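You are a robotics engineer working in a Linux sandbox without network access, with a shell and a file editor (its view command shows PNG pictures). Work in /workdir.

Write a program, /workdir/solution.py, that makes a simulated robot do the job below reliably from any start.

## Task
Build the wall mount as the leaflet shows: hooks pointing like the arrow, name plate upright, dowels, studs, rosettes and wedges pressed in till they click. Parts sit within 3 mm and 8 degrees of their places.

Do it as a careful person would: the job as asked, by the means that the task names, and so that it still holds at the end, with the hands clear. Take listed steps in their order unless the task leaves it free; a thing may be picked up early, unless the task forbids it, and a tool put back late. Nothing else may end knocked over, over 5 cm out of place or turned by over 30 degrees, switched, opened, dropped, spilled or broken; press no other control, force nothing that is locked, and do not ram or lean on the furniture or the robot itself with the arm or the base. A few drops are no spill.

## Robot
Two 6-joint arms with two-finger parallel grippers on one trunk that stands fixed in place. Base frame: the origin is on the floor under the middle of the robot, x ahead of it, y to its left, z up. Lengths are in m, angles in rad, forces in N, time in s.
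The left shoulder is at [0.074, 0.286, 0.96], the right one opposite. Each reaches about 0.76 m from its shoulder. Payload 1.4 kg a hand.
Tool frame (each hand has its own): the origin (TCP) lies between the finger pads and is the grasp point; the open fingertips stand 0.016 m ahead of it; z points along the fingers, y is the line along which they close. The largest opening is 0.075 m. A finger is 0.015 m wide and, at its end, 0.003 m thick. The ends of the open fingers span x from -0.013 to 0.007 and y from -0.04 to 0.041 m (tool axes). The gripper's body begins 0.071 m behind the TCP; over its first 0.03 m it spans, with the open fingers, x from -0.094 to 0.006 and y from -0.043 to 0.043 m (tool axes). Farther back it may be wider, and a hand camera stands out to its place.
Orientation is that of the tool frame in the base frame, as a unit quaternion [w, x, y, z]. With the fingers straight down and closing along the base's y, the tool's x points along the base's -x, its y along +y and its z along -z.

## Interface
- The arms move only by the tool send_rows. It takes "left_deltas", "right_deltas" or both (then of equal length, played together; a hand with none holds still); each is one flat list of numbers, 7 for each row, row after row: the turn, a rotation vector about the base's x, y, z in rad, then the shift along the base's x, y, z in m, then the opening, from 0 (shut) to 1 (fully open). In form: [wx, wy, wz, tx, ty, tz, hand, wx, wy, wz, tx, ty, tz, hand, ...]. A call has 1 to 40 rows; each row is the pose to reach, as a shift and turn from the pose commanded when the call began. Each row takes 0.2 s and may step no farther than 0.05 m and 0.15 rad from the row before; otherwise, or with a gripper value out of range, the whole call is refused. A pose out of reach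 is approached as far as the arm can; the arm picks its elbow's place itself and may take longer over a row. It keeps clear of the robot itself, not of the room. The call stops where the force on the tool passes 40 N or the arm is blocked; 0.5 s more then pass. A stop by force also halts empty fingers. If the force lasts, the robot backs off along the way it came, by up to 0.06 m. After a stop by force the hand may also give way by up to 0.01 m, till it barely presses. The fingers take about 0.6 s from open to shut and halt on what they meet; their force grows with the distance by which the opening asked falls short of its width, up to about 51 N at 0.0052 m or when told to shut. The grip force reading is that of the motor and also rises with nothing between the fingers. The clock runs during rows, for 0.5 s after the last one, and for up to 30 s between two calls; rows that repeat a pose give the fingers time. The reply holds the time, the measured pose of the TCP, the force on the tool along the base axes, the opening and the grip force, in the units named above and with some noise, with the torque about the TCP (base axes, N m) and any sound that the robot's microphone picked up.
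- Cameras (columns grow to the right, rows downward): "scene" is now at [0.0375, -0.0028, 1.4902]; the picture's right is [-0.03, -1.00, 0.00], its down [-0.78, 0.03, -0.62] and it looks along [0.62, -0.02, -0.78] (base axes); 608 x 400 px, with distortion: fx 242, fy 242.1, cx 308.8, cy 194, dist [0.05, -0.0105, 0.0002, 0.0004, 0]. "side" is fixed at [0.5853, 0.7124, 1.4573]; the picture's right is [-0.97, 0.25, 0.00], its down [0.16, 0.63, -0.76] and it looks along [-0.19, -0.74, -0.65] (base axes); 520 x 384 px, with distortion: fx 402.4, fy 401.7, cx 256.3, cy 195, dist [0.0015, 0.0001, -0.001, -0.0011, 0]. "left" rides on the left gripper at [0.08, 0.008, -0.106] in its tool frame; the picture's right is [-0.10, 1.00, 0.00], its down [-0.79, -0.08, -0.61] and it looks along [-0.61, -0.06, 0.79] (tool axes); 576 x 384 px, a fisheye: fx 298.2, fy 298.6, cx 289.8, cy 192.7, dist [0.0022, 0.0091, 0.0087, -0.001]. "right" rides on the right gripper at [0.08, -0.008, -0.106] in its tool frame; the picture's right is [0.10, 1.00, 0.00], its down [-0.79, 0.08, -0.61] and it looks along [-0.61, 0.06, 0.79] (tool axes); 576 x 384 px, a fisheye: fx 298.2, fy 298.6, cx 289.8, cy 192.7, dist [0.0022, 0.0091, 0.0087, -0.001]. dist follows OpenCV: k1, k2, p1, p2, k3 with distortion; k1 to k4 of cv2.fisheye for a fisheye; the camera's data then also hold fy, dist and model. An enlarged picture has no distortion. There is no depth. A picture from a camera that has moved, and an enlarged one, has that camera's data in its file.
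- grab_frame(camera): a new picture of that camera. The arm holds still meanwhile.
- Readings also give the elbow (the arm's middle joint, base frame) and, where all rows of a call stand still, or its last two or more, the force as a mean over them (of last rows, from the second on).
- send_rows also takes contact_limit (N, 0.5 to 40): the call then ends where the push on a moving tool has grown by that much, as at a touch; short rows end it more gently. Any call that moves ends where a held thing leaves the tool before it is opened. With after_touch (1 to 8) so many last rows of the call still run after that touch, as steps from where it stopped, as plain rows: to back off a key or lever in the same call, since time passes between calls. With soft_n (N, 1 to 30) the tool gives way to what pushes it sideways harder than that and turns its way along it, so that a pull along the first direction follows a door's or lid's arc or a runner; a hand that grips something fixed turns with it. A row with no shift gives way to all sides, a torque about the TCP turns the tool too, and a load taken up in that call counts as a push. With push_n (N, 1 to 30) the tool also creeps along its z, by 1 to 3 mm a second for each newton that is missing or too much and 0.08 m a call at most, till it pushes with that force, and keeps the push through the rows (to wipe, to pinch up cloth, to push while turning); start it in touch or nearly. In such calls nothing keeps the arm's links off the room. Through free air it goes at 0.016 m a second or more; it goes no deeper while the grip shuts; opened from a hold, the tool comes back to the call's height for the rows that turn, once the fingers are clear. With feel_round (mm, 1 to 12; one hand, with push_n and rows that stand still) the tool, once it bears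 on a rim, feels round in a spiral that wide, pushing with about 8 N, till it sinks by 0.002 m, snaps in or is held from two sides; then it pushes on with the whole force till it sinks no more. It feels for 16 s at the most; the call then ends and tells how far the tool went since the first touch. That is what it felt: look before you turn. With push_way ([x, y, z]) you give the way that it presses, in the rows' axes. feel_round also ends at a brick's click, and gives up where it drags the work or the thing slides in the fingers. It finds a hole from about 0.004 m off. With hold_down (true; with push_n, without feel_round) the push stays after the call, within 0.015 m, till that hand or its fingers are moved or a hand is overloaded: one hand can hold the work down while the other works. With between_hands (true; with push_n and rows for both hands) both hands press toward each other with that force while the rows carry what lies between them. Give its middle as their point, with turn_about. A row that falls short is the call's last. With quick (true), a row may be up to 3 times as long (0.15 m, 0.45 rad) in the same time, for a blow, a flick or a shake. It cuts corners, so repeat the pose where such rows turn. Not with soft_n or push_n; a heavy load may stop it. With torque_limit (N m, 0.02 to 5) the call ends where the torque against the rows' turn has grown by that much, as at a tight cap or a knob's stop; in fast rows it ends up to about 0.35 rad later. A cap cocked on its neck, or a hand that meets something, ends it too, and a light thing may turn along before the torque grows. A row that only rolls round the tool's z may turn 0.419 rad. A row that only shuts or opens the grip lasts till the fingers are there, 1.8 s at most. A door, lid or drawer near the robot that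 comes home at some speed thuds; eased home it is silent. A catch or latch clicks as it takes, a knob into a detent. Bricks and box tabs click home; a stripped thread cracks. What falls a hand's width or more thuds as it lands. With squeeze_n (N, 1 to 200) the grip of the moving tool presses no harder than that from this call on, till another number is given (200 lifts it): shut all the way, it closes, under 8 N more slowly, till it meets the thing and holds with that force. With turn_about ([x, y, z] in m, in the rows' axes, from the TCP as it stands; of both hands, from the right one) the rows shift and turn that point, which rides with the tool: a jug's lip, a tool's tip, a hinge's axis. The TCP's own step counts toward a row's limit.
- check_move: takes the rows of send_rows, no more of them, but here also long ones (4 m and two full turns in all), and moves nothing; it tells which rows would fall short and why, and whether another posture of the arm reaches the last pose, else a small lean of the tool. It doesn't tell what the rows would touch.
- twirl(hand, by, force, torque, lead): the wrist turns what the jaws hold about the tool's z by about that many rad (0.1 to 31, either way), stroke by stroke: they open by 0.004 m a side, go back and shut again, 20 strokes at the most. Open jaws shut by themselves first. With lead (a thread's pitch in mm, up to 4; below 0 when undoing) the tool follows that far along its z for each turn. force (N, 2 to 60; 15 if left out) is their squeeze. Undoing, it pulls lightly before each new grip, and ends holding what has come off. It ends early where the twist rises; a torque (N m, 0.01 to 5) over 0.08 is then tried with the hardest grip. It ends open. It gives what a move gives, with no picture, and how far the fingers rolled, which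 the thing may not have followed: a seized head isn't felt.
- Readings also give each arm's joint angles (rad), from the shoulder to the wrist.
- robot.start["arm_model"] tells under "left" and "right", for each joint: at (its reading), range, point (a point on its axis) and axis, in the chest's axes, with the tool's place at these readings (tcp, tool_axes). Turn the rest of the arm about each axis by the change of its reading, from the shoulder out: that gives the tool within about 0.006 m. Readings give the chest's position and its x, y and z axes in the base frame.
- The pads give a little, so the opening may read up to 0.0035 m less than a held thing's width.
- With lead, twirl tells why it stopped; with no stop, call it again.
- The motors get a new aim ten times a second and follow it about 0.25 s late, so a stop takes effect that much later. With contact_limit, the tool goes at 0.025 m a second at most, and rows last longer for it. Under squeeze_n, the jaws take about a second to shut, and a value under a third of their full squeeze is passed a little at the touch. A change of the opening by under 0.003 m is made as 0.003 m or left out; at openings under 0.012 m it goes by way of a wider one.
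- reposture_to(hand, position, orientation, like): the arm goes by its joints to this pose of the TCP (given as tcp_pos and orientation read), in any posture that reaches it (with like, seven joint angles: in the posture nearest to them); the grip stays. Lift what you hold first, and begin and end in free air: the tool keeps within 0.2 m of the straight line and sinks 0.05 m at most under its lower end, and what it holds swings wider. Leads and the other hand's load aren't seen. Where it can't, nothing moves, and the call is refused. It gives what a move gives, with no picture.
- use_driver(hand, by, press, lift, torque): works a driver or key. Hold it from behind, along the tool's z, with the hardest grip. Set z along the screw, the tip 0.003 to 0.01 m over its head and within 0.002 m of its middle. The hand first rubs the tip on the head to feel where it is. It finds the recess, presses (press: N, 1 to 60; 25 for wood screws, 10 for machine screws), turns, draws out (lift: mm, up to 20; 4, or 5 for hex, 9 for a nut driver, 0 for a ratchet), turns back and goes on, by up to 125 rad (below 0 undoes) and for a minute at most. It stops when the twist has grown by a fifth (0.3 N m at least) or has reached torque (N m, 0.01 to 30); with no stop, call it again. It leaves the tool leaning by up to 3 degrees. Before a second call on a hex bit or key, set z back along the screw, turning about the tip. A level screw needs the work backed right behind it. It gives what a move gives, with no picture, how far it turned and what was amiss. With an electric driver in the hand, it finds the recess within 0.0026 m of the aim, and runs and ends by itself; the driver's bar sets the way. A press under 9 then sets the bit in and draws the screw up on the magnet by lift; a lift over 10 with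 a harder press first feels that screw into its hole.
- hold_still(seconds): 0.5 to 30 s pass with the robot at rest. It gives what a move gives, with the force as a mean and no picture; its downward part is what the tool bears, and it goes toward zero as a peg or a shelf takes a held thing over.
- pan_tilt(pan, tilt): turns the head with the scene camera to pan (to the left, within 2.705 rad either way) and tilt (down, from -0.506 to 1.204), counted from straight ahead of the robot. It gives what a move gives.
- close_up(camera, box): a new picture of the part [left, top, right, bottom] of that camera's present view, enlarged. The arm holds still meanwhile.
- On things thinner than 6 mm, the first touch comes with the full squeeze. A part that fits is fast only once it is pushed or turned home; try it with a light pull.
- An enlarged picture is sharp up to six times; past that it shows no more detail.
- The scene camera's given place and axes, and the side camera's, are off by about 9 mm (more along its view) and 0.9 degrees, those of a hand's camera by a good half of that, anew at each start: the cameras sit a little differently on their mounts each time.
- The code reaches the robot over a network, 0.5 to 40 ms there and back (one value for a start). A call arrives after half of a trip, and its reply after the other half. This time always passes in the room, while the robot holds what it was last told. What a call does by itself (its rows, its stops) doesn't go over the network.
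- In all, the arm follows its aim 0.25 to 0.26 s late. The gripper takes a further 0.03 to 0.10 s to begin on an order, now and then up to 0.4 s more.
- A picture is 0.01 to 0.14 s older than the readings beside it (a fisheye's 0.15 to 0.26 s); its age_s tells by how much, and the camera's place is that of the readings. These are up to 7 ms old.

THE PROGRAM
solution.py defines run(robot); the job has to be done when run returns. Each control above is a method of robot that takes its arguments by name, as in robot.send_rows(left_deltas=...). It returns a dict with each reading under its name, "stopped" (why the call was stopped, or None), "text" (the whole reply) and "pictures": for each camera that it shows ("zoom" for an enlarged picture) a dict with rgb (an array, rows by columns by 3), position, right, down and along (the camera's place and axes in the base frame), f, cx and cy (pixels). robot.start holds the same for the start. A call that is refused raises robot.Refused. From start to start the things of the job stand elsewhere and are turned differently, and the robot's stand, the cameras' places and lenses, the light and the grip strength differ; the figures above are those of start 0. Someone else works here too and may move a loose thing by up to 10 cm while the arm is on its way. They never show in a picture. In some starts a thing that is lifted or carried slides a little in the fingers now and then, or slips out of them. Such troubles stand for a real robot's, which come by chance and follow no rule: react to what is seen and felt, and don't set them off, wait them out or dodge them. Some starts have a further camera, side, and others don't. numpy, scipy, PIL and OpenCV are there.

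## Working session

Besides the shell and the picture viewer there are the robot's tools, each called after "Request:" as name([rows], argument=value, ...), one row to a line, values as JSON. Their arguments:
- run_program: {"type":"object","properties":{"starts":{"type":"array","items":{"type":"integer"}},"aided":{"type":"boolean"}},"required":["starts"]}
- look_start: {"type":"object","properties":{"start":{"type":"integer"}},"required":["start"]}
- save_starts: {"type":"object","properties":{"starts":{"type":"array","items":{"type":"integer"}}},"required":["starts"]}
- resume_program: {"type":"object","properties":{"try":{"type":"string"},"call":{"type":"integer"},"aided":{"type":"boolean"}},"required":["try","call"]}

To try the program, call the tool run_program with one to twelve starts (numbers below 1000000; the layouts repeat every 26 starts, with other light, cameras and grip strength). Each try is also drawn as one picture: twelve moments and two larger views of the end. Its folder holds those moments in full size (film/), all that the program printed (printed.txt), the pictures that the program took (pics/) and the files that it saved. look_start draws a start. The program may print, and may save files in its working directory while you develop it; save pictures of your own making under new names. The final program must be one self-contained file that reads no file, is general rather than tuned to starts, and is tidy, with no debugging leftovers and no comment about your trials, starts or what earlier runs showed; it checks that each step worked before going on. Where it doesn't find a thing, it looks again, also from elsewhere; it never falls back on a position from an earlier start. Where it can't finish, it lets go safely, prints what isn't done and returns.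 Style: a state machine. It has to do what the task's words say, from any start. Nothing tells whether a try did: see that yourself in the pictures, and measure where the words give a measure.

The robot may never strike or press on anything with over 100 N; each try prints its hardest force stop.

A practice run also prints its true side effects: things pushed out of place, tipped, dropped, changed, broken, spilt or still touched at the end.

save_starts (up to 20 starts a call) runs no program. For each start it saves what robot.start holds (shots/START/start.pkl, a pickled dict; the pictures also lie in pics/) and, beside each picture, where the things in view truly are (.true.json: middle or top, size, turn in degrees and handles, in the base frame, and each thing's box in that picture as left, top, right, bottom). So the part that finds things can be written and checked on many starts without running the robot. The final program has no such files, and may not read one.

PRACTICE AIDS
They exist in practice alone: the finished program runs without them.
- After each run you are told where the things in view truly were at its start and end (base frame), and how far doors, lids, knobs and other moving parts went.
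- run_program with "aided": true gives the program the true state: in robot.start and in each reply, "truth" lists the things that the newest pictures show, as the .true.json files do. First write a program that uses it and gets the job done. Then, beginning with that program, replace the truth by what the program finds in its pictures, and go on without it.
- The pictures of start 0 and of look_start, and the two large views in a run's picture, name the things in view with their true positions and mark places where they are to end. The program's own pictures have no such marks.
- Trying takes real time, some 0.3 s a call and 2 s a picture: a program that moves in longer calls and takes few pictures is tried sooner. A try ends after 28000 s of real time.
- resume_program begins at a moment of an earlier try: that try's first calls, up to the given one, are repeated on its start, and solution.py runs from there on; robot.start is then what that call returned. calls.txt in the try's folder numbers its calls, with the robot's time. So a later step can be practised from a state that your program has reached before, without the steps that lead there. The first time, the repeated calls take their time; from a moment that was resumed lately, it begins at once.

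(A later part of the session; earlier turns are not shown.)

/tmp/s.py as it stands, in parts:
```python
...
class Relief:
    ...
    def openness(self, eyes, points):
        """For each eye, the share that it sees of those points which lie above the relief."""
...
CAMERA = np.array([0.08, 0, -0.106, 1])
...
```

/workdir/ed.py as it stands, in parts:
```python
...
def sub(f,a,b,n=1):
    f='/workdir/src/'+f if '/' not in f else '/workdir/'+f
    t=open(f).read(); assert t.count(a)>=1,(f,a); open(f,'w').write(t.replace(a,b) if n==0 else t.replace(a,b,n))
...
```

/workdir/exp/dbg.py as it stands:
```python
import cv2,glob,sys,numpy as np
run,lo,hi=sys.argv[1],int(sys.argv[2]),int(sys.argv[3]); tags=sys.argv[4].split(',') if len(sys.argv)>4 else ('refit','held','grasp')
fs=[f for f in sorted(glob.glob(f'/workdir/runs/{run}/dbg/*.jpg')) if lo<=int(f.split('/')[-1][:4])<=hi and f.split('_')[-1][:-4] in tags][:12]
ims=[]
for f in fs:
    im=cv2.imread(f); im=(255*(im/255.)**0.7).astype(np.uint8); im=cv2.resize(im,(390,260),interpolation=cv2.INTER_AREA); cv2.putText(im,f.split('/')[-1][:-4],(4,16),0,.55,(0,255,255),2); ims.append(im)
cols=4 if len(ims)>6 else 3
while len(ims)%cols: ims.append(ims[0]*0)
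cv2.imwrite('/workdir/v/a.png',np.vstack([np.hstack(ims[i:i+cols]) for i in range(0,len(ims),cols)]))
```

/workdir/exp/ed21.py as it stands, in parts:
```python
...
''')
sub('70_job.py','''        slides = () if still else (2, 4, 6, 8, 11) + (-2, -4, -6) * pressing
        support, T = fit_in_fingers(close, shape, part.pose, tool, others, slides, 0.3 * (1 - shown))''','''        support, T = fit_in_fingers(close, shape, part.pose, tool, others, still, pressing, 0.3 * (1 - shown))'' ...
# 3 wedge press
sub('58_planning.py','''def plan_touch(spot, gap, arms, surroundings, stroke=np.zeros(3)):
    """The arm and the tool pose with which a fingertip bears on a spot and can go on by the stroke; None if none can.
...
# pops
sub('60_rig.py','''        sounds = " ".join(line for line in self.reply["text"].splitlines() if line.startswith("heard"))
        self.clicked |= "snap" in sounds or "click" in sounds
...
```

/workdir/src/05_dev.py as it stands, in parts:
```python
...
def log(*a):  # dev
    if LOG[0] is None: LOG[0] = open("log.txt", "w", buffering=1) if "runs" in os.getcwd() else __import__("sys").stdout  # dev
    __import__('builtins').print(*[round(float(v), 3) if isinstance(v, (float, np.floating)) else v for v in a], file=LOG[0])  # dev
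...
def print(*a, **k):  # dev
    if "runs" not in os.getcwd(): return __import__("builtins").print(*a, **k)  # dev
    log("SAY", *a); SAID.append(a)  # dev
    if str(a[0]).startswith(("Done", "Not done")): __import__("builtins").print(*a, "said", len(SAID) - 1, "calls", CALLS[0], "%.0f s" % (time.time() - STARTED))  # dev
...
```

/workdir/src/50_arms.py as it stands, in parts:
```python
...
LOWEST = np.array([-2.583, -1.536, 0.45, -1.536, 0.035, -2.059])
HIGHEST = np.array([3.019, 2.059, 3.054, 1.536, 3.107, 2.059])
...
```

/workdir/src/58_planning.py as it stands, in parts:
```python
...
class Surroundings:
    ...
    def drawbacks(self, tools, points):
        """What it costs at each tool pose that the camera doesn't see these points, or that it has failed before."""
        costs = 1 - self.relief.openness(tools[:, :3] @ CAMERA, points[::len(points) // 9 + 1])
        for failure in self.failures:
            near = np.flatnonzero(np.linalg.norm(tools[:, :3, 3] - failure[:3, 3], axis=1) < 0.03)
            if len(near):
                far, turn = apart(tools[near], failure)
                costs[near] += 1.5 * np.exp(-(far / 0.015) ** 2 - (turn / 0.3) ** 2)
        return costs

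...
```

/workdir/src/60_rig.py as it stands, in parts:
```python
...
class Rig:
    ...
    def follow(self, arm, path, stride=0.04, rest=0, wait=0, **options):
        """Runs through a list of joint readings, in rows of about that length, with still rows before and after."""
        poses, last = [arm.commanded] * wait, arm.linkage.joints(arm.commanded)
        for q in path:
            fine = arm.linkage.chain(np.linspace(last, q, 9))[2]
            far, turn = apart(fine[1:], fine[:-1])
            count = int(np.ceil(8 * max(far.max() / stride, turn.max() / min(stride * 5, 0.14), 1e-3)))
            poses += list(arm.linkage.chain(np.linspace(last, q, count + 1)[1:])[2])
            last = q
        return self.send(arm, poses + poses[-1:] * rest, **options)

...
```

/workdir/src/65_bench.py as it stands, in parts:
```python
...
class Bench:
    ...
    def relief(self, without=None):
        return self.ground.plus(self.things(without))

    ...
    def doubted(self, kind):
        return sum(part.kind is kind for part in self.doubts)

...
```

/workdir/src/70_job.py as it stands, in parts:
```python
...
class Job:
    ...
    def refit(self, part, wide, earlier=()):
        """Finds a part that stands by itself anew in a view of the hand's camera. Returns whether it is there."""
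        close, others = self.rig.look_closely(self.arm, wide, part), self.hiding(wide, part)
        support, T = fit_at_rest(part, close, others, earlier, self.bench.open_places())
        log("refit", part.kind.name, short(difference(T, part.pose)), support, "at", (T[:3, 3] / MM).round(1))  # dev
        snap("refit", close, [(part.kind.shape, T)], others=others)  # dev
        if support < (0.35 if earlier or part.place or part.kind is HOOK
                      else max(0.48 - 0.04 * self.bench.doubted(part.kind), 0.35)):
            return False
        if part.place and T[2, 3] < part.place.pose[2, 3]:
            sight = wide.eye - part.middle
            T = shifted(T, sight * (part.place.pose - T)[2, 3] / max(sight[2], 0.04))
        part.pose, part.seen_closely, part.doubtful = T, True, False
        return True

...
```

```bash
cd /workdir && W=190 ./lg 021_start64 'NR>=112 && NR<=185' | cut -c1-170; echo ....;  W=190 ./lg 021_start64 'NR>=240 && NR<=385' | cut -c1-150
```

```text
== PLAN None 362 s, cpu 35, 447 MB
route dowel 1.583 [(1, [-79.0, 75.0, 6.0], 1.0)]
plan right 1.583 width 12.0 ('+40/-30', 7.0, array([  61.1, -430.3,  -11. ])) ('+40/-0', 7.0, array([-79.,  75.,   6.])) grip [-5.354  0.    34.825]
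== APPROACH dowel 362 s, cpu 36, 447 MB
refit dowel [-0.2 0.2 0.0 | 0.2 0.4 0.0] 0.731 at [  60.8 -430.1  -11. ]
refit dowel [-2.5 1.0 -1.0 | -0.0 0.1 0.0] 0.687 at [  58.3 -429.1  -12. ]
== GRASP dowel 372 s, cpu 36, 447 MB
miss [1.9 -0.3 3.5 | -0.2 -0.3 0.1]
miss [0.3 -0.3 0.7 | -0.2 -0.3 0.1]
== CARRY dowel 380 s, cpu 37, 447 MB
== ALIGN dowel 386 s, cpu 37, 447 MB
  slid? (2,) [0.3 -0.3 0.5 | -0.2 0.1 -0.1] 0.286 ('[5.1 0.0 1.5 | 0.0 -9.5 0.0]', 0.42)
held [-4.9 -0.0 2.2 | 0.0 -9.5 -0.0] 0.578 0.986 moved at [-75.6  75.1  34.8] axis [-9.2  0.2]
release at [-79.  75.   6.] +31/-30 True
== CARRY dowel 389 s, cpu 38, 447 MB
== ALIGN dowel 397 s, cpu 38, 447 MB
  slid? (2,) [0.1 0.0 0.7 | 0.4 0.5 0.0] 0.532 ('[-1.7 0.9 0.9 | 2.5 4.2 0.0]', 0.56)
held [1.8 -0.1 -2.3 | 0.2 8.3 -0.0] 0.742 0.985 moved at [-81.7  77.4  35.4] axis [ 7.4 -4.2]
release at [-79.  75.   6.] +39/0 True
== CARRY dowel 399 s, cpu 38, 447 MB
== ALIGN dowel 405 s, cpu 38, 447 MB
held [-0.1 0.1 0.2 | 0.0 0.3 -0.0] 0.879 0.985 moved at [-79.5  74.3  33.1] axis [0.2 0.2]
miss [-0.2 -0.7 11.1 | -0.2 0.2 -0.0]
held [-0.1 0.0 0.2 | -0.0 0.1 0.0] 0.912 0.985 moved at [-78.6  73.1  22.3] axis [0.5 0. ]
miss [0.7 -1.9 0.3 | -0.0 0.5 0.0]
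held [-0.1 0.0 0.1 | -0.0 0.1 0.0] 0.934 0.985 still at [-79.   74.5  22.1] axis [ 0.1 -0.1]
miss [0.3 -0.5 0.1 | 0.1 0.1 0.2]
== ENTER dowel 424 s, cpu 39, 447 MB
  #187 t303 right 11 {'contact_limit': 12} at [-86.3  74.5  51.7] F [0.7, 0.2, 0.7] gap 10.7/54 stopped in row 9 (right hand): the force on the tool changed by as much as
held [0.0 0.0 0.0 | -0.0 0.1 0.0] 0.971 0.979 moved at [-79.5  75.   18. ] axis [-0.2  0.5]
BLOCKED
== ALIGN dowel 434 s, cpu 40, 447 MB
held [-0.0 0.0 0.1 | -0.0 0.1 0.0] 0.93 0.985 moved at [-78.9  75.7  25.6] axis [-0.1  0.3]
miss [-0.3 1.1 3.6 | -0.3 -0.1 0.1]
held [-0.0 0.0 0.0 | -0.0 -0.0 0.0] 0.931 0.985 moved at [-76.5  74.1  21.5] axis [-0.1 -0.4]
miss [2.1 -0.5 -0.5 | 0.4 -0.1 -0.5]
held [-0.0 0.0 0.0 | -0.0 -0.0 0.0] 0.941 0.985 moved at [-78.5  74.8  21.3] axis [-0.  -0.4]
miss [0.1 0.1 -0.7 | 0.4 -0.0 0.0]
== ENTER dowel 452 s, cpu 41, 447 MB
  #199 t314 right 11 {'contact_limit': 12} at [-85.8  74.9  52.2] F [-1.8, -1.0, 1.4] gap 10.7/54 stopped in row 8 (right hand): the force on the tool changed by as much 
held [-0.0 0.0 0.0 | -0.0 0.0 0.0] 0.971 0.98 moved at [-78.7  74.8  18.5] axis [-0.6  0.4]
BLOCKED
== ALIGN dowel 462 s, cpu 41, 447 MB
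held [0.0 -0.0 0.0 | -0.0 0.1 0.0] 0.93 0.985 moved at [-78.9  76.4  25.5] axis [-0.1  0. ]
miss [-0.2 1.6 3.5 | -0.0 -0.1 0.0]
held [-0.0 0.0 0.0 | -0.0 0.0 0.0] 0.924 0.985 moved at [-77.3  72.1  22.6] axis [ 0.2 -0.1]
miss [1.4 -2.7 0.6 | 0.1 0.2 -0.2]
held [-0.0 0.0 -0.0 | 0.0 -0.0 -0.0] 0.945 0.985 still at [-79.   74.9  21.9] axis [ 0.1 -0.1]
miss [-0.3 0.0 -0.1 | 0.1 0.1 -0.2]
== ENTER dowel 480 s, cpu 42, 447 MB
  #211 t325 right 11 {'contact_limit': 12} at [-85.9  74.7  51.6] F [-1.1, 0.5, 0.7] gap 10.7/53 stopped in row 10 (right hand): the force on the tool changed by as much 
held [-0.0 0.0 0.0 | -0.0 -0.0 0.0] 0.978 0.979 moved at [-79.   75.3  18. ] axis [-0.4  0.6]
BLOCKED
== ALIGN dowel 491 s, cpu 42, 447 MB
held [0.0 -0.0 -0.0 | -0.0 0.1 0.0] 0.939 0.985 moved at [-79.5  74.9  25.3] axis [-0.2  0.6]
miss [0.1 0.2 3.3 | -0.6 -0.2 -0.2]
held [0.0 0.0 -0.0 | -0.0 -0.0 0.0] 0.923 0.985 moved at [-77.9  71.5  22.7] axis [-0.1  0.4]
miss [1.7 -3.2 0.7 | -0.4 -0.1 -0.3]
held [-0.0 0.0 -0.0 | -0.0 -0.0 0.0] 0.939 0.985 still at [-79.8  73.5  21.7] axis [0.1 0.1]
miss [-0.2 -1.2 -0.3 | -0.1 0.1 -0.2]
held [-0.0 0.0 0.0 | -0.0 -0.1 0.0] 0.934 0.985 moved at [-80.5  74.3  20. ] axis [-0.2  0. ]
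miss [-0.9 -0.4 -2.0 | -0.0 -0.2 -0.1]
held [0.0 0.0 0.0 | -0.0 0.0 0.0] 0.916 0.985 moved at [-79.3  75.2  22.9] axis [-0.   0.1]
miss [0.3 0.5 0.9 | -0.1 -0.0 0.1]
== ENTER dowel 527 s, cpu 44, 447 MB
held [-0.0 0.0 0.0 | -0.0 0.0 0.0] 0.961 0.973 moved at [-79.2  75.   12.1] axis [-0.3  0.4]
== PUSH dowel 534 s, cpu 44, 447 MB
  #232 t348 right 15 {'contact_limit': 31} at [-85.5  74.4  39.7] F [0.0, 0.1, 1.1] gap 10.7/54 heard: snap
== RELEASE dowel 543 s, cpu 44, 447 MB
placed dowel clicked
== SURVEY dowel 545 s, cpu 44, 447 MB
tray at [0.2 0.0 -0.0 | 0.0 0.0 -0.0] 0.787
== PLAN None 553 s, cpu 46, 447 MB
route batten 1.376 [(0, [0.0, 75.0, 19.0], 1.0)]
....
tray at [0.3 0.0 -0.0 | 0.0 0.0 -0.0] 0.762
== PLAN None 661 s, cpu 56, 447 MB
route plate 1.9 [(1, [0.0, 0.0, 19.0], 1.0)]
plan right 1.9 width 32.0 ('+50/82', 7.0, array([-187.9,  -20.9,    0.1])) ('+50/90', 7.0, array([ 0.,  0., 19.])) grip [ 0.     0.674 18.216]
== APPROACH plate 662 s, cpu 57, 447 MB
label 0.187 0.0
refit plate [-0.0 0.5 -0.2 | 0.2 0.2 -0.0] 0.846 at [-187.9  -20.4   -0.1]
refit plate [0.3 -0.3 0.1 | 0.0 -0.1 0.0] 0.761 at [-187.7  -20.7    0. ]
== GRASP plate 674 s, cpu 58, 447 MB
miss [-0.2 -0.3 1.7 | -0.2 0.1 0.1]
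miss [-0.4 -1.0 -0.4 | -0.1 0.0 0.2]
== CARRY plate 684 s, cpu 59, 447 MB
== ALIGN plate 689 s, cpu 59, 447 MB
held [0.3 0.3 -0.1 | -0.3 -0.0 -0.6] 0.865 0.99 still at [-1.1  0.9 33.9] axis [-0.4  0.3]
miss [-1.1 0.9 13.7 | -0.3 -0.4 0.2]
held [-0.0 0.2 0.0 | -0.1 -0.0 -0.1] 0.888 0.582 still at [-0.6 -0.6 21.3] axis [-0.1 -0. ]
miss [-0.6 -0.6 1.1 | 0.0 -0.1 0.3]
held [0.0 0.1 0.0 | -0.1 -0.0 -0.1] 0.924 0.485 still at [-0.2  0.2 19.8] axis [ 0.1 -0.2]
miss [-0.2 0.2 -0.4 | 0.2 0.1 -0.0]
== ENTER plate 702 s, cpu 60, 447 MB
== RELEASE plate 702 s, cpu 60, 447 MB
== CHECK plate 704 s, cpu 60, 447 MB
label 0.186 0.0
refit plate [0.4 -0.1 -2.1 | 0.1 0.1 -0.8] 0.849 at [ 0.2  0.1 17.7]
SAY The plate is off its place.
== SURVEY plate 706 s, cpu 60, 447 MB
tray at [0.3 0.1 -0.0 | 0.0 0.0 -0.0] 0.756
== PLAN None 714 s, cpu 62, 447 MB
route plate 1.807 [(1, [0.0, 0.0, 19.0], 1.0)]
plan right 1.807 width 32.0 ('-30/-91', 7.0, array([ 0.4, -5. , 18.9])) ('-30/-90', 7.0, array([ 0.,  0., 19.])) grip [-0.     3.915 19.575]
== APPROACH plate 714 s, cpu 62, 447 MB
label 0.129 0.0
refit plate [1.0 1.7 0.4 | 0.0 -0.4 0.2] 0.819 at [ 1.4 -3.4 19.3]
refit plate [-0.1 0.1 -0.0 | -0.0 -0.1 0.0] 0.845 at [ 1.3 -3.3 19.2]
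== GRASP plate 724 s, cpu 63, 447 MB
miss [0.0 -0.5 -0.1 | 0.1 0.1 -0.2]
== CARRY plate 728 s, cpu 63, 447 MB
== ALIGN plate 731 s, cpu 63, 447 MB
held [0.6 0.1 -0.8 | 0.4 0.4 0.1] 0.874 0.987 still at [ 0.8 -1.6 34.7] axis [ 0.8 -0.3]
miss [0.8 -1.6 14.5 | 0.3 0.8 -0.3]
held [0.1 0.0 -0.2 | -0.2 -0.0 -0.1] 0.896 0.986 still at [-1.3  4.1 20.9] axis [-0.1 -0.2]
miss [-1.3 4.1 0.7 | 0.2 -0.1 -0.0]
held [0.0 0.0 -0.0 | -0.0 0.0 -0.0] 0.888 0.986 still at [-0.7  1.2 20. ] axis [-0.1  0.1]
miss [-0.7 1.2 -0.2 | -0.1 -0.1 0.4]
held [0.0 0.0 -0.0 | -0.1 0.0 -0.0] 0.893 0.986 still at [-0.5 -0.1 20.5] axis [-0.1  0.1]
miss [-0.5 -0.1 0.3 | -0.1 -0.1 -0.1]
== ENTER plate 749 s, cpu 64, 447 MB
== RELEASE plate 749 s, cpu 64, 447 MB
== CHECK plate 751 s, cpu 64, 447 MB
label 0.036 0.0
refit plate [0.0 -0.4 -1.3 | 0.6 -0.0 0.2] 0.843 at [-0.5 -0.5 19.2]
off by [-0.5 -0.5 0.2 | 0.5 -0.1 0.1]
placed plate [-0.5 -0.5 0.2 | 0.5 -0.1 0.1] home True
== SURVEY plate 753 s, cpu 65, 447 MB
tray at [0.3 0.1 -0.0 | 0.0 0.0 -0.0] 0.755
== PLAN None 762 s, cpu 67, 447 MB
route stud 2.322 [(1, [0.0, -31.0, 9.0], 1.0)]
route stud 2.322 [(1, [0.0, -31.0, 9.0], 1.0)]
plan right 2.322 width 14.0 ('+20/75', 7.0, array([-135.9, -199.2,    0. ])) ('+20/15', 4.5, array([  0., -31.,   9.])) grip [-0.986  0.    37.943]
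== APPROACH stud 766 s, cpu 69, 447 MB
refit stud [-0.1 0.2 0.1 | -0.0 -0.1 -0.0] 0.849 at [-136.1 -199.     0.1]
refit stud [0.0 -0.3 0.2 | -0.2 0.0 -0.0] 0.852 at [-136.  -199.3    0.3]
== GRASP stud 776 s, cpu 70, 447 MB
miss [-0.7 -1.1 0.4 | 0.0 0.3 -0.1]
== CARRY stud 782 s, cpu 70, 447 MB
== ALIGN stud 788 s, cpu 70, 447 MB
held [0.2 -0.4 -0.1 | 1.1 0.1 -0.1] 0.902 0.986 still at [ -0.4 -30.   43.2] axis [-0.3  0.9]
guide plate [-1.0 -0.7 0.2 | 0.5 -0.1 0.5] 221 0.677
miss [-0.2 1.2 12.2 | -0.9 -0.3 0.1]
held [0.0 0.0 -0.1 | -0.0 -0.0 0.0] 0.888 0.986 still at [ -0.8 -30.8  31.1] axis [-0.   0.3]
guide plate [-1.1 -0.8 0.2 | 0.5 -0.1 0.5] 216 0.696
miss [-0.5 0.4 0.1 | -0.3 -0.0 -0.1]
== ENTER stud 796 s, cpu 71, 447 MB
held [0.1 -0.0 -0.1 | 0.0 0.1 0.0] 0.922 0.707 still at [ -1.5 -31.6  19.2] axis [-0.   0.3]
BLOCKED
== ALIGN stud 809 s, cpu 71, 447 MB
held [-0.0 0.0 -0.0 | -0.1 -0.1 0.0] 0.91 0.986 still at [ -1.9 -31.9  33.8] axis [0.  0.2]
guide plate [-1.3 -0.7 0.2 | 0.5 -0.1 0.5] 219 0.71
miss [-2.2 -1.3 2.8 | -0.2 0.0 -0.0]
held [0.0 0.0 -0.0 | -0.0 0.0 0.0] 0.914 0.986 still at [  0.8 -31.3  31.7] axis [-0. -0.]
guide plate [-1.3 -0.7 0.2 | 0.5 -0.1 0.5] 219 0.712
miss [0.5 -0.7 0.7 | 0.0 -0.0 -0.1]
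held [0.0 0.0 -0.0 | -0.0 0.0 0.0] 0.879 0.986 still at [ -0.5 -30.9  29.9] axis [ 0.2 -0. ]
miss [-0.8 -0.3 -1.1 | 0.0 0.2 -0.1]
held [0.0 0.0 -0.0 | -0.0 -0.0 0.0] 0.92 0.986 still at [  0.2 -30.2  31.7] axis [-0.  -0.1]
miss [-0.0 0.4 0.7 | 0.1 -0.0 0.3]
== ENTER stud 828 s, cpu 72, 447 MB
held [0.1 0.0 -0.0 | -0.1 0.1 0.0] 0.927 0.8 still at [  0.1 -30.9  12.2] axis [ 0.2 -0.1]
== PUSH stud 837 s, cpu 73, 447 MB
  #389 t568 right 15 {'contact_limit': 31} at [ -2.1 -32.2  47.5] F [2.7, 1.8, 1.5] gap 12.5/54 heard: snap
== RELEASE stud 848 s, cpu 73, 447 MB
placed stud clicked
== SURVEY stud 850 s, cpu 73, 447 MB
tray at [0.3 0.1 -0.0 | 0.0 0.0 -0.0] 0.761
== PLAN None 859 s, cpu 75, 447 MB
route stud 2.798 [(1, [0.0, 31.0, 15.0], 1.0)]
plan right 2.798 width 14.0 ('+25/90', 7.0, array([-170. ,  113.1,    0. ])) ('+25/30', 7.0, array([ 0., 31., 15.])) grip [-2.111  0.    33.808]
== APPROACH stud 860 s, cpu 75, 447 MB
refit stud [-0.1 -0.1 0.3 | -0.1 0.0 0.0] 0.811 at [-170.1  113.     0.3]
refit stud [0.1 -0.4 0.4 | -0.1 -0.1 0.0] 0.885 at [-170.1  112.6    0.7]
== GRASP stud 873 s, cpu 76, 447 MB
miss [0.0 -0.8 0.9 | 0.2 0.1 -0.0]
== CARRY stud 881 s, cpu 77, 447 MB
== ALIGN stud 886 s, cpu 77, 447 MB
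held [0.1 0.1 -0.0 | -0.0 0.0 0.0] 0.849 0.986 still at [-2.  30.9 42.8] axis [-0.  -0.2]
guide plate [-0.6 -0.3 0.2 | 0.5 -0.1 1.3] 203 0.726
miss [-1.5 0.0 11.8 | 0.2 -0.0 0.6]
held [0.1 -0.1 -0.1 | 0.1 0.1 -0.0] 0.881 0.986 still at [-1.5 29.4 29. ] axis [0.5 0. ]
guide plate [-0.6 -0.2 0.2 | 0.5 -0.1 1.4] 192 0.698
miss [-0.1 -1.3 -2.0 | -0.0 0.5 -1.3]
held [0.0 0.0 -0.1 | -0.0 -0.1 0.0] 0.88 0.986 still at [-1.6 30.2 30.3] axis [-0.   0.1]
miss [-0.1 -0.6 -0.7 | -0.1 -0.0 -0.0]
== DRAW stud 902 s, cpu 78, 447 MB
draw [-1.351 -0.159  0.   ]
== ALIGN stud 908 s, cpu 78, 447 MB
held [-0.0 0.0 0.0 | -0.1 -0.1 0.0] 0.857 0.986 still at [ 1.9 32.4 45.3] axis [-0.5 -0.2]
guide plate [0.3 0.5 0.2 | 0.5 -0.1 0.3] 208 0.728
miss [2.0 1.3 14.3 | 0.2 -0.5 1.4]
held [0.1 -0.0 -0.1 | 0.1 0.0 -0.0] 0.888 0.986 still at [-0.3 30.7 30.3] axis [-0.  -0.1]
guide plate [0.2 0.5 0.2 | 0.5 -0.1 0.3] 195 0.708
miss [-0.2 -0.5 -0.7 | 0.1 -0.0 -0.0]
== ENTER stud 917 s, cpu 79, 447 MB
held [0.0 0.0 -0.0 | -0.1 0.1 0.0] 0.929 0.768 still at [ 0.1 31.2 17.8] axis [-0.2 -0.1]
BLOCKED
== ALIGN stud 928 s, cpu 79, 447 MB
held [-0.0 0.0 -0.0 | -0.0 -0.1 0.0] 0.89 0.986 still at [-0.3 31.7 35.5] axis [-0.1 -0.2]
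guide plate [-0.0 0.5 0.2 | 0.5 -0.1 0.7] 200 0.711
miss [0.1 1.0 4.5 | 0.2 -0.1 0.0]
held [0.0 -0.0 -0.0 | 0.1 0.0 -0.0] 0.894 0.986 still at [-0.1 30.6 31.1] axis [0.  0.3]
guide plate [-0.0 0.5 0.2 | 0.5 -0.1 0.7] 195 0.705
miss [0.3 -0.1 0.1 | -0.3 0.0 0.1]
== ENTER stud 938 s, cpu 80, 447 MB
held [0.0 -0.0 0.0 | 0.1 0.1 -0.0] 0.933 0.762 still at [ 0.  31.1 16.5] axis [-0.   0.3]
== RELEASE stud 944 s, cpu 80, 447 MB
== PRESS stud 946 s, cpu 80, 447 MB
press right +15/-75 [-1.92 29.45 54.96]
miss [0.4 -2.8 -0.7 | -0.3 0.2 -0.0]
miss [0.2 -0.4 0.1 | -0.2 0.0 -0.1]
  #443 t647 right 19 {'contact_limit': 31} at [-2.  31.4 55.4] F [0.9, 0.7, 0.0] gap 0.0/37 heard: snap
placed stud clicked
== SURVEY stud 972 s, cpu 83, 447 MB
tray at [0.3 0.1 -0.0 | 0.0 0.0 -0.0] 0.763
== PLAN None 980 s, cpu 85, 449 MB
route rosette 1.811 [(1, [0.0, -135.0, 8.0], 1.0)]
plan right 1.811 width 28.0 ('-10/150', 7.0, array([-194.1,  174.1,    0. ])) ('-10/-105', 7.0, array([   0., -135.,    8.])) grip [-0.291  0.    30.2
== APPROACH rosette 981 s, cpu 85, 449 MB
```

```bash
cd /workdir && W=190 ./lg 021_start65 'NR>=98 && NR<=165' | cut -c1-170; echo ....;  W=190 ./lg 021_start65 'NR>=462 && NR<=505' | cut -c1-150; echo ...; W=190 ./lg 021_start67 'NR>=460 && NR<=500' | cut -c1-150
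```

```text
== PUSH dowel 258 s, cpu 32, 445 MB
  #134 t197 right 15 {'contact_limit': 31} at [-79.2 -75.4  39.1] F [-0.7, -1.9, 1.2] gap 10.3/53 heard: snap
== RELEASE dowel 264 s, cpu 32, 445 MB
placed dowel clicked
== SURVEY dowel 266 s, cpu 32, 445 MB
tray at [0.1 0.0 -0.0 | -0.0 0.0 0.0] 0.804
== PLAN None 274 s, cpu 34, 451 MB
route dowel 1.652 [(1, [-79.0, 75.0, 6.0], 1.0)]
plan right 1.652 width 12.0 ('+36/-18', 7.0, array([ 143.2, -231.4,   -7.4])) ('-10/-75', 7.0, array([-79.,  75.,   6.])) grip [ 5.617  0.    34.702]
== APPROACH dowel 275 s, cpu 35, 451 MB
refit dowel [-1.3 -0.1 -1.0 | 2.6 0.5 3.7] 0.495 at [ 141.9 -231.5   -8.3]
refit dowel [0.7 0.1 -0.4 | 0.4 1.0 0.3] 0.475 at [ 142.6 -231.5   -8.8]
== GRASP dowel 286 s, cpu 36, 451 MB
miss [0.4 0.7 1.0 | -0.4 -0.6 -0.2]
SAY grasp: the fingers did not shut on the dowel as planned
== RECOVER dowel 290 s, cpu 36, 451 MB
== SURVEY dowel 290 s, cpu 36, 451 MB
tray at [0.1 0.0 -0.0 | -0.0 0.0 0.0] 0.805
confirm dowel [ 131.113 -229.13     3.543] 0.272 False
found dowel 0.883 [ 149.2 -243.3   -5. ] [-0.7   0.71  0.  ] 136.442
== PLAN None 298 s, cpu 39, 451 MB
== EXAMINE dowel 298 s, cpu 39, 451 MB
examine right +50/-45 [  96.421 -190.567   77.217]
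== CHECK dowel 302 s, cpu 39, 451 MB
refit dowel [0.8 -1.3 0.0 | -0.2 -0.2 -0.1] 0.742 at [ 161.9 -256.7   -5. ]
== PLAN dowel 305 s, cpu 39, 451 MB
== DRAG dowel 305 s, cpu 39, 451 MB
SAY No hand can take the dowel as it lies.
drag right +25/-90 [ 145.167 -245.185   16.508] [ -0. -40.   0.]
miss [-0.3 -0.3 1.1 | -0.1 0.1 -0.2]
== SURVEY dowel 318 s, cpu 43, 451 MB
tray at [0.1 0.0 -0.0 | -0.0 0.0 0.0] 0.804
== PLAN None 326 s, cpu 45, 451 MB
== EXAMINE dowel 326 s, cpu 45, 451 MB
examine right +50/60 [ 112.693 -309.211   77.125]
== CHECK dowel 330 s, cpu 45, 451 MB
refit dowel [-1.2 -0.1 -0.0 | 0.2 0.2 0.4] 0.746 at [ 160.7 -256.8   -5. ]
== SURVEY dowel 333 s, cpu 45, 451 MB
tray at [0.1 0.0 -0.0 | -0.0 0.0 0.0] 0.805
== PLAN None 340 s, cpu 47, 451 MB
== DRAG dowel 340 s, cpu 47, 451 MB
SAY No hand can take the dowel as it lies.
drag right -25/107 [ 144.182 -246.088   16.668] [ 15.307 -36.955   0.   ]
miss [0.2 -0.0 0.6 | 0.3 -0.1 0.0]
== SURVEY dowel 356 s, cpu 50, 451 MB
tray at [0.1 0.0 -0.0 | -0.0 0.0 0.0] 0.804
confirm dowel [ 148.718 -244.816   -5.018] -0.722 False
found dowel 1.048 [ 144.6 -254.3   -5. ] [-0.78  0.63  0.  ] 140.755
== PLAN None 363 s, cpu 52, 451 MB
== EXAMINE dowel 363 s, cpu 52, 451 MB
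examine right +50/-45 [  91.847 -201.519   77.214]
== CHECK dowel 367 s, cpu 52, 451 MB
refit dowel [0.8 -0.5 -0.0 | -0.2 -0.2 0.9] 0.74 at [ 158.6 -265.5   -5. ]
== PLAN dowel 369 s, cpu 53, 451 MB
route dowel 7.328 [(1, [-156.0, -235.0, 6.0], 0.0), (1, [-79.0, 75.0, 6.0], 1.0)]
plan right 7.328 width 12.0 ('+40/-38', 2.5, array([ 158.6, -265.5,   -5. ])) ('+40/90', 2.5, array([-156., -201.,    6.])) grip [11.825  0.    28.354]
== APPROACH dowel 376 s, cpu 59, 451 MB
refit dowel [-0.2 0.7 0.0 | 0.0 0.0 -0.2] 0.814 at [ 158.4 -264.8   -5. ]
refit dowel [-0.3 -0.4 0.3 | 0.0 0.0 0.1] 0.799 at [ 158.1 -265.2   -4.7]
== GRASP dowel 387 s, cpu 60, 451 MB
miss [0.9 0.5 0.6 | -0.3 -0.6 -0.6]
== CARRY dowel 391 s, cpu 60, 451 MB
== ALIGN dowel 398 s, cpu 60, 451 MB
held [-1.3 -0.2 -0.8 | 0.1 0.2 0.0] 0.581 0.981 still at [-156.3 -200.2   21.9] axis [ -0.2 -57.3]
miss [-0.3 1.2 12.9 | -0.1 0.1 -0.2]
held [-0.2 -0.1 0.3 | 0.2 1.5 0.1] 0.754 0.981 still at [-156.4 -201.9    8.4] axis [ -0.5 -57.3]
miss [-0.4 -0.5 -0.6 | -1.5 -0.0 -0.5]
== ENTER dowel 407 s, cpu 61, 451 MB
....
== GRASP hook 1116 s, cpu 126, 458 MB
miss [-0.4 -1.4 1.0 | -0.2 0.4 0.0]
miss [0.3 -0.8 0.5 | 0.2 0.1 0.1]
== CARRY hook 1125 s, cpu 126, 458 MB
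== ALIGN hook 1129 s, cpu 126, 458 MB
held [-1.0 0.3 -0.2 | -0.2 -0.1 -0.2] 0.721 0.983 still at [ 43.  -76.9  49.3] axis [-0.3 -0.4]
guide batten [-0.3 -0.2 0.3 | -0.2 0.1 0.1] 104 0.794
miss [0.3 -1.8 13.3 | 0.4 -0.3 0.5]
held [-0.1 0.1 0.2 | -0.1 0.1 -0.2] 0.592 0.982 still at [ 40.1 -73.3  34.3] axis [0.6 0.2]
guide batten [-0.4 -0.3 0.3 | -0.2 0.1 0.1] 110 0.791
miss [-2.4 1.9 -1.7 | -0.2 0.6 0.4]
held [-0.1 -0.0 0.1 | 0.0 0.1 -0.0] 0.518 0.982 still at [ 42.9 -75.9  36.4] axis [-0.2  0. ]
miss [0.4 -0.8 0.4 | -0.0 -0.2 -0.1]
held [-0.0 0.0 0.1 | -0.0 0.0 0.0] 0.489 0.982 still at [ 41.8 -75.   35. ] axis [0.1 0.1]
miss [-0.7 0.2 -1.0 | -0.1 0.1 0.0]
== ENTER hook 1145 s, cpu 127, 458 MB
  slid? (2,) [-0.0 -0.0 0.0 | -0.1 0.0 -0.1] 0.513 ('[1.9 -0.1 -0.5 | 0.1 -3.8 0.2]', 0.63)
held [-1.5 -0.1 1.2 | -0.2 -3.8 -0.2] 0.911 0.565 moved at [ 45.6 -75.3  21.6] axis [-4.1 -0.2]
== PUSH hook 1150 s, cpu 128, 458 MB
held [0.0 0.0 -0.0 | -0.0 0.1 -0.0] 0.847 0.518 still at [ 43.5 -75.6  19.4] axis [ 0.1 -0.2]
== RELEASE hook 1154 s, cpu 128, 458 MB
== CHECK hook 1156 s, cpu 128, 458 MB
refit hook [-1.6 -0.3 -1.7 | 0.1 -0.2 0.6] 0.635 at [ 42.8 -75.3  17.7]
SAY The hook is off its place.
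== SURVEY hook 1158 s, cpu 128, 458 MB
tray at [0.2 0.1 -0.0 | -0.0 -0.0 0.0] 0.732
== PLAN None 1166 s, cpu 130, 458 MB
route hook 1.186 [(1, [44.0, -75.0, 19.0], 1.0)]
plan right 1.186 width 19.0 ('+25/1', 7.0, array([ 41.3, -75.4,  19. ])) ('+25/-0', 7.0, array([ 44.4, -75. ,  19. ])) grip [-7.548  0.    45.272]
== APPROACH hook 1168 s, cpu 132, 458 MB
refit hook [-2.6 -0.1 -0.4 | -0.1 -0.6 -0.2] 0.581 at [ 38.7 -75.6  18.6]
refit hook [0.2 0.0 0.2 | -0.0 0.6 -0.2] 0.608 at [ 38.9 -75.5  18.8]
== GRASP hook 1179 s, cpu 133, 458 MB
miss [-0.9 -0.7 1.3 | -0.1 -0.1 -0.2]
miss [0.3 -0.3 0.7 | -0.1 -0.1 -0.1]
== CARRY hook 1188 s, cpu 134, 458 MB
== ALIGN hook 1191 s, cpu 134, 458 MB
  slid? (2,) [-0.0 0.1 -0.2 | 0.2 0.1 -0.1] 0.467 ('[1.4 0.2 0.3 | 0.4 -3.1 -0.4]', 0.66)
held [-1.4 0.2 0.3 | -0.2 -3.1 0.5] 0.813 0.984 moved at [ 41.4 -75.   46. ] axis [-2.9 -0.2]
guide batten [-0.2 -0.6 0.3 | -0.2 0.1 -0.2] 101 0.784
miss [-1.3 0.8 10.0 | 0.2 -2.9 0.2]
held [-0.0 0.0 -0.1 | -0.0 0.3 -0.3] 0.626 0.98 still at [ 42.4 -74.9  38.3] axis [-0.2 -0.1]
guide batten [-0.2 -0.6 0.3 | -0.2 0.1 -0.2] 104 0.765
miss [-0.3 0.9 2.3 | 0.1 -0.2 0.4]
...
miss [-0.8 -0.4 -0.5 | 0.0 -0.0 0.0]
== CARRY hook 1034 s, cpu 105, 461 MB
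== ALIGN hook 1041 s, cpu 105, 461 MB
held [0.2 -0.9 -0.2 | 1.0 -0.2 0.2] 0.554 0.988 still at [-38.4  73.7  47.9] axis [1.3 0.4]
guide batten [-0.3 -0.0 0.2 | 0.4 -0.0 0.1] 189 0.649
miss [1.0 -1.3 11.9 | -0.4 1.3 -0.5]
held [0.2 0.1 0.0 | -0.4 0.7 -0.8] 0.699 0.988 still at [-39.2  76.8  35.4] axis [ 0.  -0.7]
guide batten [-0.3 0.0 0.2 | 0.4 -0.0 0.1] 182 0.62
miss [0.2 1.8 -0.6 | 0.7 0.0 0.8]
held [0.2 0.0 0.1 | -0.1 0.4 -0.4] 0.555 0.987 still at [-39.3  76.5  36.4] axis [-0.1 -0.6]
miss [0.1 1.5 0.4 | 0.6 -0.1 0.6]
held [-0.1 -0.0 -0.0 | 0.2 -0.1 -0.2] 0.61 0.988 still at [-38.4  75.9  36.6] axis [ 0.1 -0.1]
miss [1.0 0.9 0.6 | 0.1 0.1 0.1]
held [0.1 0.0 -0.0 | -0.0 0.2 -0.2] 0.566 0.988 still at [-39.4  75.3  36.1] axis [ 0.  -0.3]
miss [-0.0 0.3 0.1 | 0.3 0.0 0.3]
== ENTER hook 1062 s, cpu 107, 461 MB
held [-0.1 -0.1 -0.0 | 0.2 -0.0 -0.4] 0.562 0.666 still at [-39.2  74.9  19.5] axis [ 0.2 -0.3]
== PUSH hook 1069 s, cpu 107, 461 MB
held [-0.0 0.0 -0.0 | 0.0 -0.0 -0.1] 0.529 0.67 still at [-39.1  74.8  19.8] axis [-0.1 -0. ]
== RELEASE hook 1075 s, cpu 107, 461 MB
== CHECK hook 1076 s, cpu 107, 461 MB
refit hook [-2.1 -2.4 0.1 | -2.2 0.8 -1.4] 0.793 at [-39.7  72.6  19.8]
SAY The hook is off its place.
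== SURVEY hook 1079 s, cpu 108, 461 MB
tray at [-0.2 0.1 -0.0 | -0.0 0.0 0.0] 0.77
== PLAN None 1085 s, cpu 109, 461 MB
route hook 1.005 [(0, [-38.0, 75.0, 19.0], 1.0)]
plan left 1.005 width 19.0 ('-2/-1', 7.0, array([-39.7,  72.6,  19.8])) ('+0/-0', 7.0, array([-37.6,  75. ,  19. ])) grip [-2.  0. 37.]
== APPROACH hook 1087 s, cpu 111, 461 MB
refit hook [0.5 2.0 -0.4 | 2.0 -1.0 0.2] 0.783 at [-39.2  74.6  19.5]
== CHECK hook 1093 s, cpu 111, 461 MB
refit hook [0.2 -0.1 -0.1 | -0.0 -0.2 -0.0] 0.798 at [-39.   74.5  19.3]
off by [-1.4 -0.5 0.3 | -0.2 -0.4 -1.3]
placed hook [0.0 0.0 0.3 | 0.0 0.0 0.0] home True
== SURVEY hook 1095 s, cpu 112, 461 MB
tray at [-0.2 0.1 -0.0 | -0.0 0.0 0.0] 0.769
== PLAN None 1102 s, cpu 113, 461 MB
route hook 2.277 [(0, [-148.0, 7.0, 0.0], 1.0), (1, [-38.0, -75.0, 19.0], 1.0)]
plan left 2.277 width 40.0 ('+20/18', 7.0, array([115.1, 354.2,   0. ])) ('+20/-30', 7.0, array([-148. ,    6.9,    0. ])) grip [ 8.    -6.624 68.891]
== APPROACH hook 1103 s, cpu 115, 461 MB
refit hook [0.0 -0.0 0.2 | -0.1 0.1 0.3] 0.697 at [115.1 354.2   0.3]
```

```bash
cd /workdir && python3 exp/dbg.py 021_start65 138 200; A=1 W=170 ./lg 021_start65 'NR>=175 && NR<=260' | grep -n -E "DRAG|drag|#1[5-8]" | cut -c1-170 | head -40
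```

```text
5:  #158 t237 right 25  at [  97.2 -190.1   78. ] F [-1.1, -1.1, 0.1] gap 75.0/0
9:== DRAG dowel 305 s, cpu 39, 451 MB
11:drag right +25/-90 [ 145.167 -245.185   16.508] [ -0. -40.   0.]
12:  #161 t244 right 15  at [ 144.7 -246.    46.6] F [-0.4, 0.0, 0.9] gap 0.0/38
13:  #163 t248 right 12 {'contact_limit': 15} at [ 145.9 -243.9   20.6] F [-1.3, 0.4, -0.4] gap 0.0/38
15:  #165 t252 right 21 {'contact_limit': 18} at [ 145.6 -282.8   15.4] F [0.7, 0.5, 0.0] gap 0.0/38
16:  #166 t254 right 6  at [ 145.7 -282.7   44.9] F [-0.5, 0.5, -1.0] gap 0.0/37
18:  #167 t259 right 23  at [-338.  -419.   287.8] F [0.2, 0.1, 1.1] gap 0.0/37
23:  #173 t267 right 22  at [ 113.3 -309.6   78.7] F [-3.0, 1.4, -0.9] gap 74.5/0
27:  #176 t272 right 21  at [-338.  -416.5  285.7] F [0.7, -1.2, -0.4] gap 74.5/0
30:== DRAG dowel 340 s, cpu 47, 451 MB
32:drag right -25/107 [ 144.182 -246.088   16.668] [ 15.307 -36.955   0.   ]
33:  #182 t283 right 26  at [ 144.1 -244.4   46.7] F [-0.1, 0.9, 0.5] gap 0.0/41
34:  #184 t286 right 12 {'contact_limit': 15} at [ 145.8 -247.8   22.2] F [0.9, -0.3, 0.8] gap 0.0/41
36:  #186 t291 right 21 {'contact_limit': 18} at [ 160.1 -284.3   17.3] F [3.4, -0.5, -0.9] gap 0.0/41
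37:  #187 t293 right 6  at [ 161.7 -284.2   47.8] F [-1.0, -0.1, -0.1] gap 0.0/41
39:  #188 t298 right 25  at [-336.7 -419.8  286.4] F [0.8, 0.5, 0.9] gap 0.0/41
```

View /workdir/v/a.png

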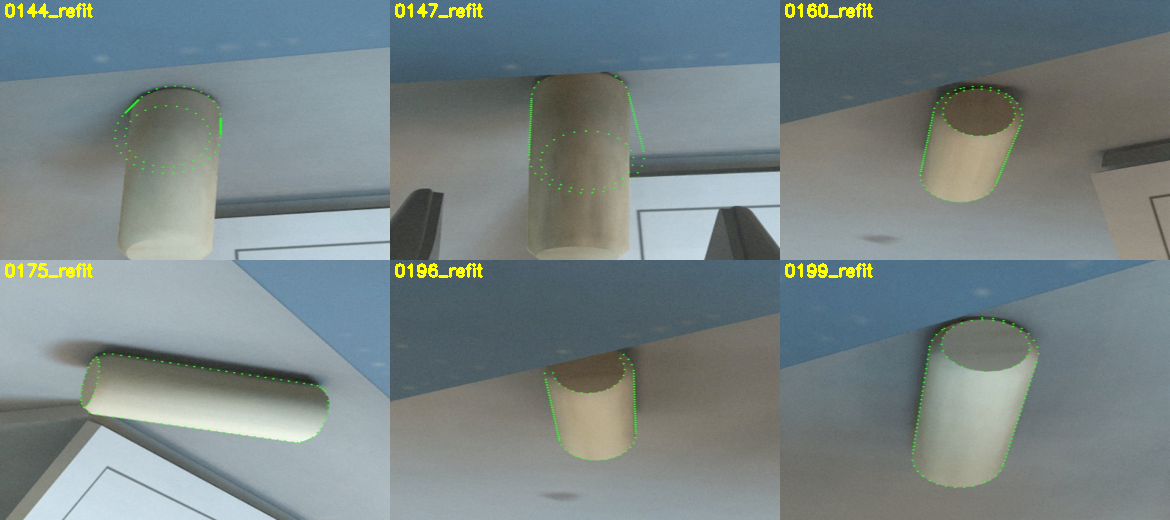

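```bash
cd /workdir && cat > exp/middling.py <<'E'
import re,glob,sys,cv2,numpy as np
ims=[];allv={}
for d in sorted(sum((glob.glob(f'/workdir/runs/{r}_start*') for r in sys.argv[1].split(',')),[])):
    c=0;first=False
    for l in open(d+'/log.txt'):
        if l.startswith('=='): first=True;st=l.split()[1]
        if l.startswith('  #'): c=int(l.split()[0][1:])
        m=re.match(r'refit (\w+) \[.*\] ([\d.]+) at',l)
        if m:
            s=float(m[2])
            if first: allv.setdefault(m[1],[]).append(s)
            if first and (0.48<s<0.62 and m[1]!='hook' or 0.35<s<0.5 and m[1]=='hook'):
                im=cv2.imread(f'{d}/dbg/{c:04d}_refit.jpg')
                if im is not None and m[1]!='batten':
                    im=cv2.resize(im,(240,160),interpolation=cv2.INTER_AREA);cv2.putText(im,f'{d[-9:-8]}_{d[-2:]}:{c} {st[:3]} {s}',(2,12),0,.4,(0,255,255),1);ims.append(im)
            first=False
for k,v in allv.items(): print(k,len(v),np.percentile(v,[2,5,10,25,50]).round(2))
print(len(ims));ims=ims[:42]
ims+=[ims[0]*0]*(-len(ims)%7)
cv2.imwrite('/workdir/v/a.png',np.vstack([np.hstack(ims[i:i+7]) for i in range(0,len(ims),7)]))
E
./py exp/middling.py 019,020,021
```

```text
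dowel 60 [0.57 0.67 0.69 0.72 0.75]
batten 60 [0.57 0.66 0.69 0.73 0.76]
plate 41 [0.46 0.64 0.68 0.76 0.8 ]
stud 32 [0.57 0.75 0.75 0.79 0.83]
rosette 39 [0.31 0.37 0.44 0.78 0.82]
hook 161 [0.5  0.54 0.57 0.63 0.69]
wedge 94 [0.29 0.39 0.58 0.67 0.74]
15
```

View /workdir/v/a.png

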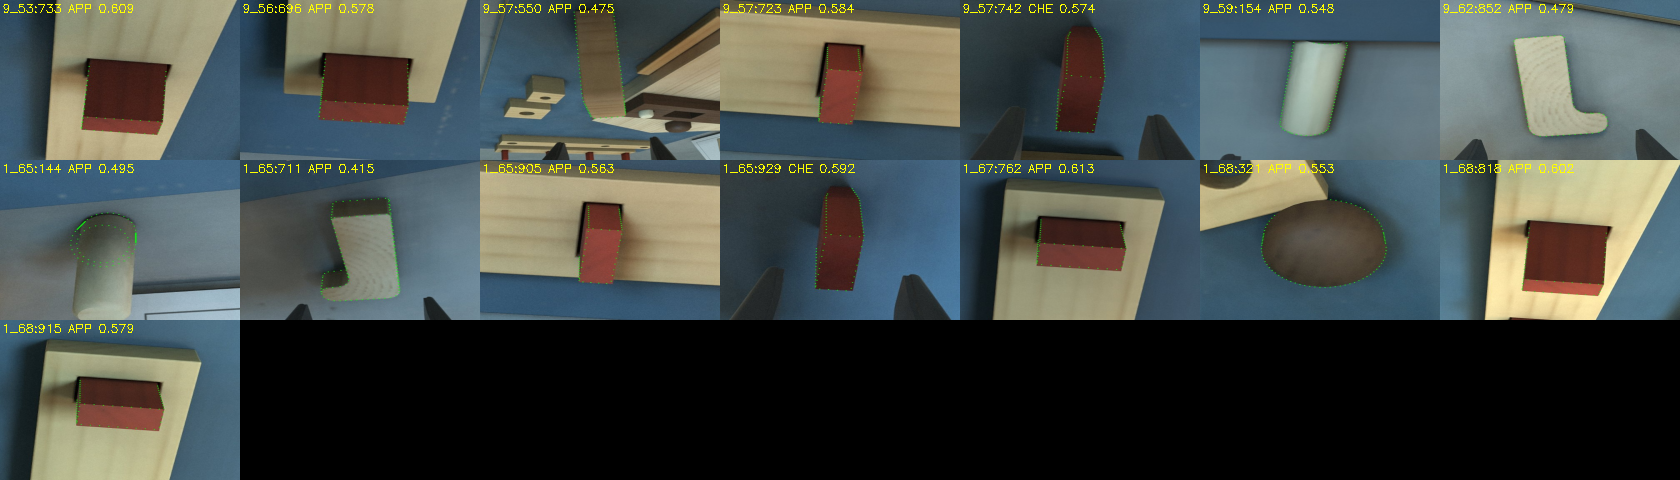

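```bash
cd /workdir && python3 - <<'E'
import sys; sys.path.insert(0,'/workdir')
from ed import *
sub('70_job.py','max(0.48 - 0.04 * self.bench.doubted(part.kind), 0.35)','max(0.53 - 0.06 * self.bench.doubted(part.kind), 0.35)')
sub('60_rig.py','''        for q in path:
            fine =''','''        for q in np.clip(path, LOWEST - (0, 0, 0.2, 0, 0, 0) + 0.005, HIGHEST - 0.005):
            fine =''')
sub('58_planning.py','''        """What it costs at each tool pose that the camera doesn't see these points, or that it has failed before."""
        costs = 1 - self.relief.openness(tools[:, :3] @ CAMERA, points[::len(points) // 9 + 1])
''','''        """What it costs at each tool pose that the camera doesn't see these points, that it is too low to see the
        tray well, or that the pose has failed before."""
        eyes = tools[:, :3] @ CAMERA
        costs = 1 - self.relief.openness(eyes, points[::len(points) // 9 + 1]) + 25 * np.maximum(0.06 - eyes[:, 2], 0)
''')
E
sed -i 's/LOWEST - (0, 0, 0.2, 0, 0, 0) + 0.005, HIGHEST - 0.005/LOWEST + 0.005, HIGHEST - 0.005/' src/60_rig.py
grep -n "LOWEST" src/*.py
```

```text
src/50_arms.py:3:LOWEST = np.array([-2.583, -1.536, 0.45, -1.536, 0.035, -2.059])
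src/50_arms.py:166:        return np.minimum(np.minimum(q - LOWEST, HIGHEST - q).min(-1), (T[..., 1, :] @ WRIST - WALL - 0.09) * 4)
src/60_rig.py:54:        for q in np.clip(path, LOWEST + 0.005, HIGHEST - 0.005):
```

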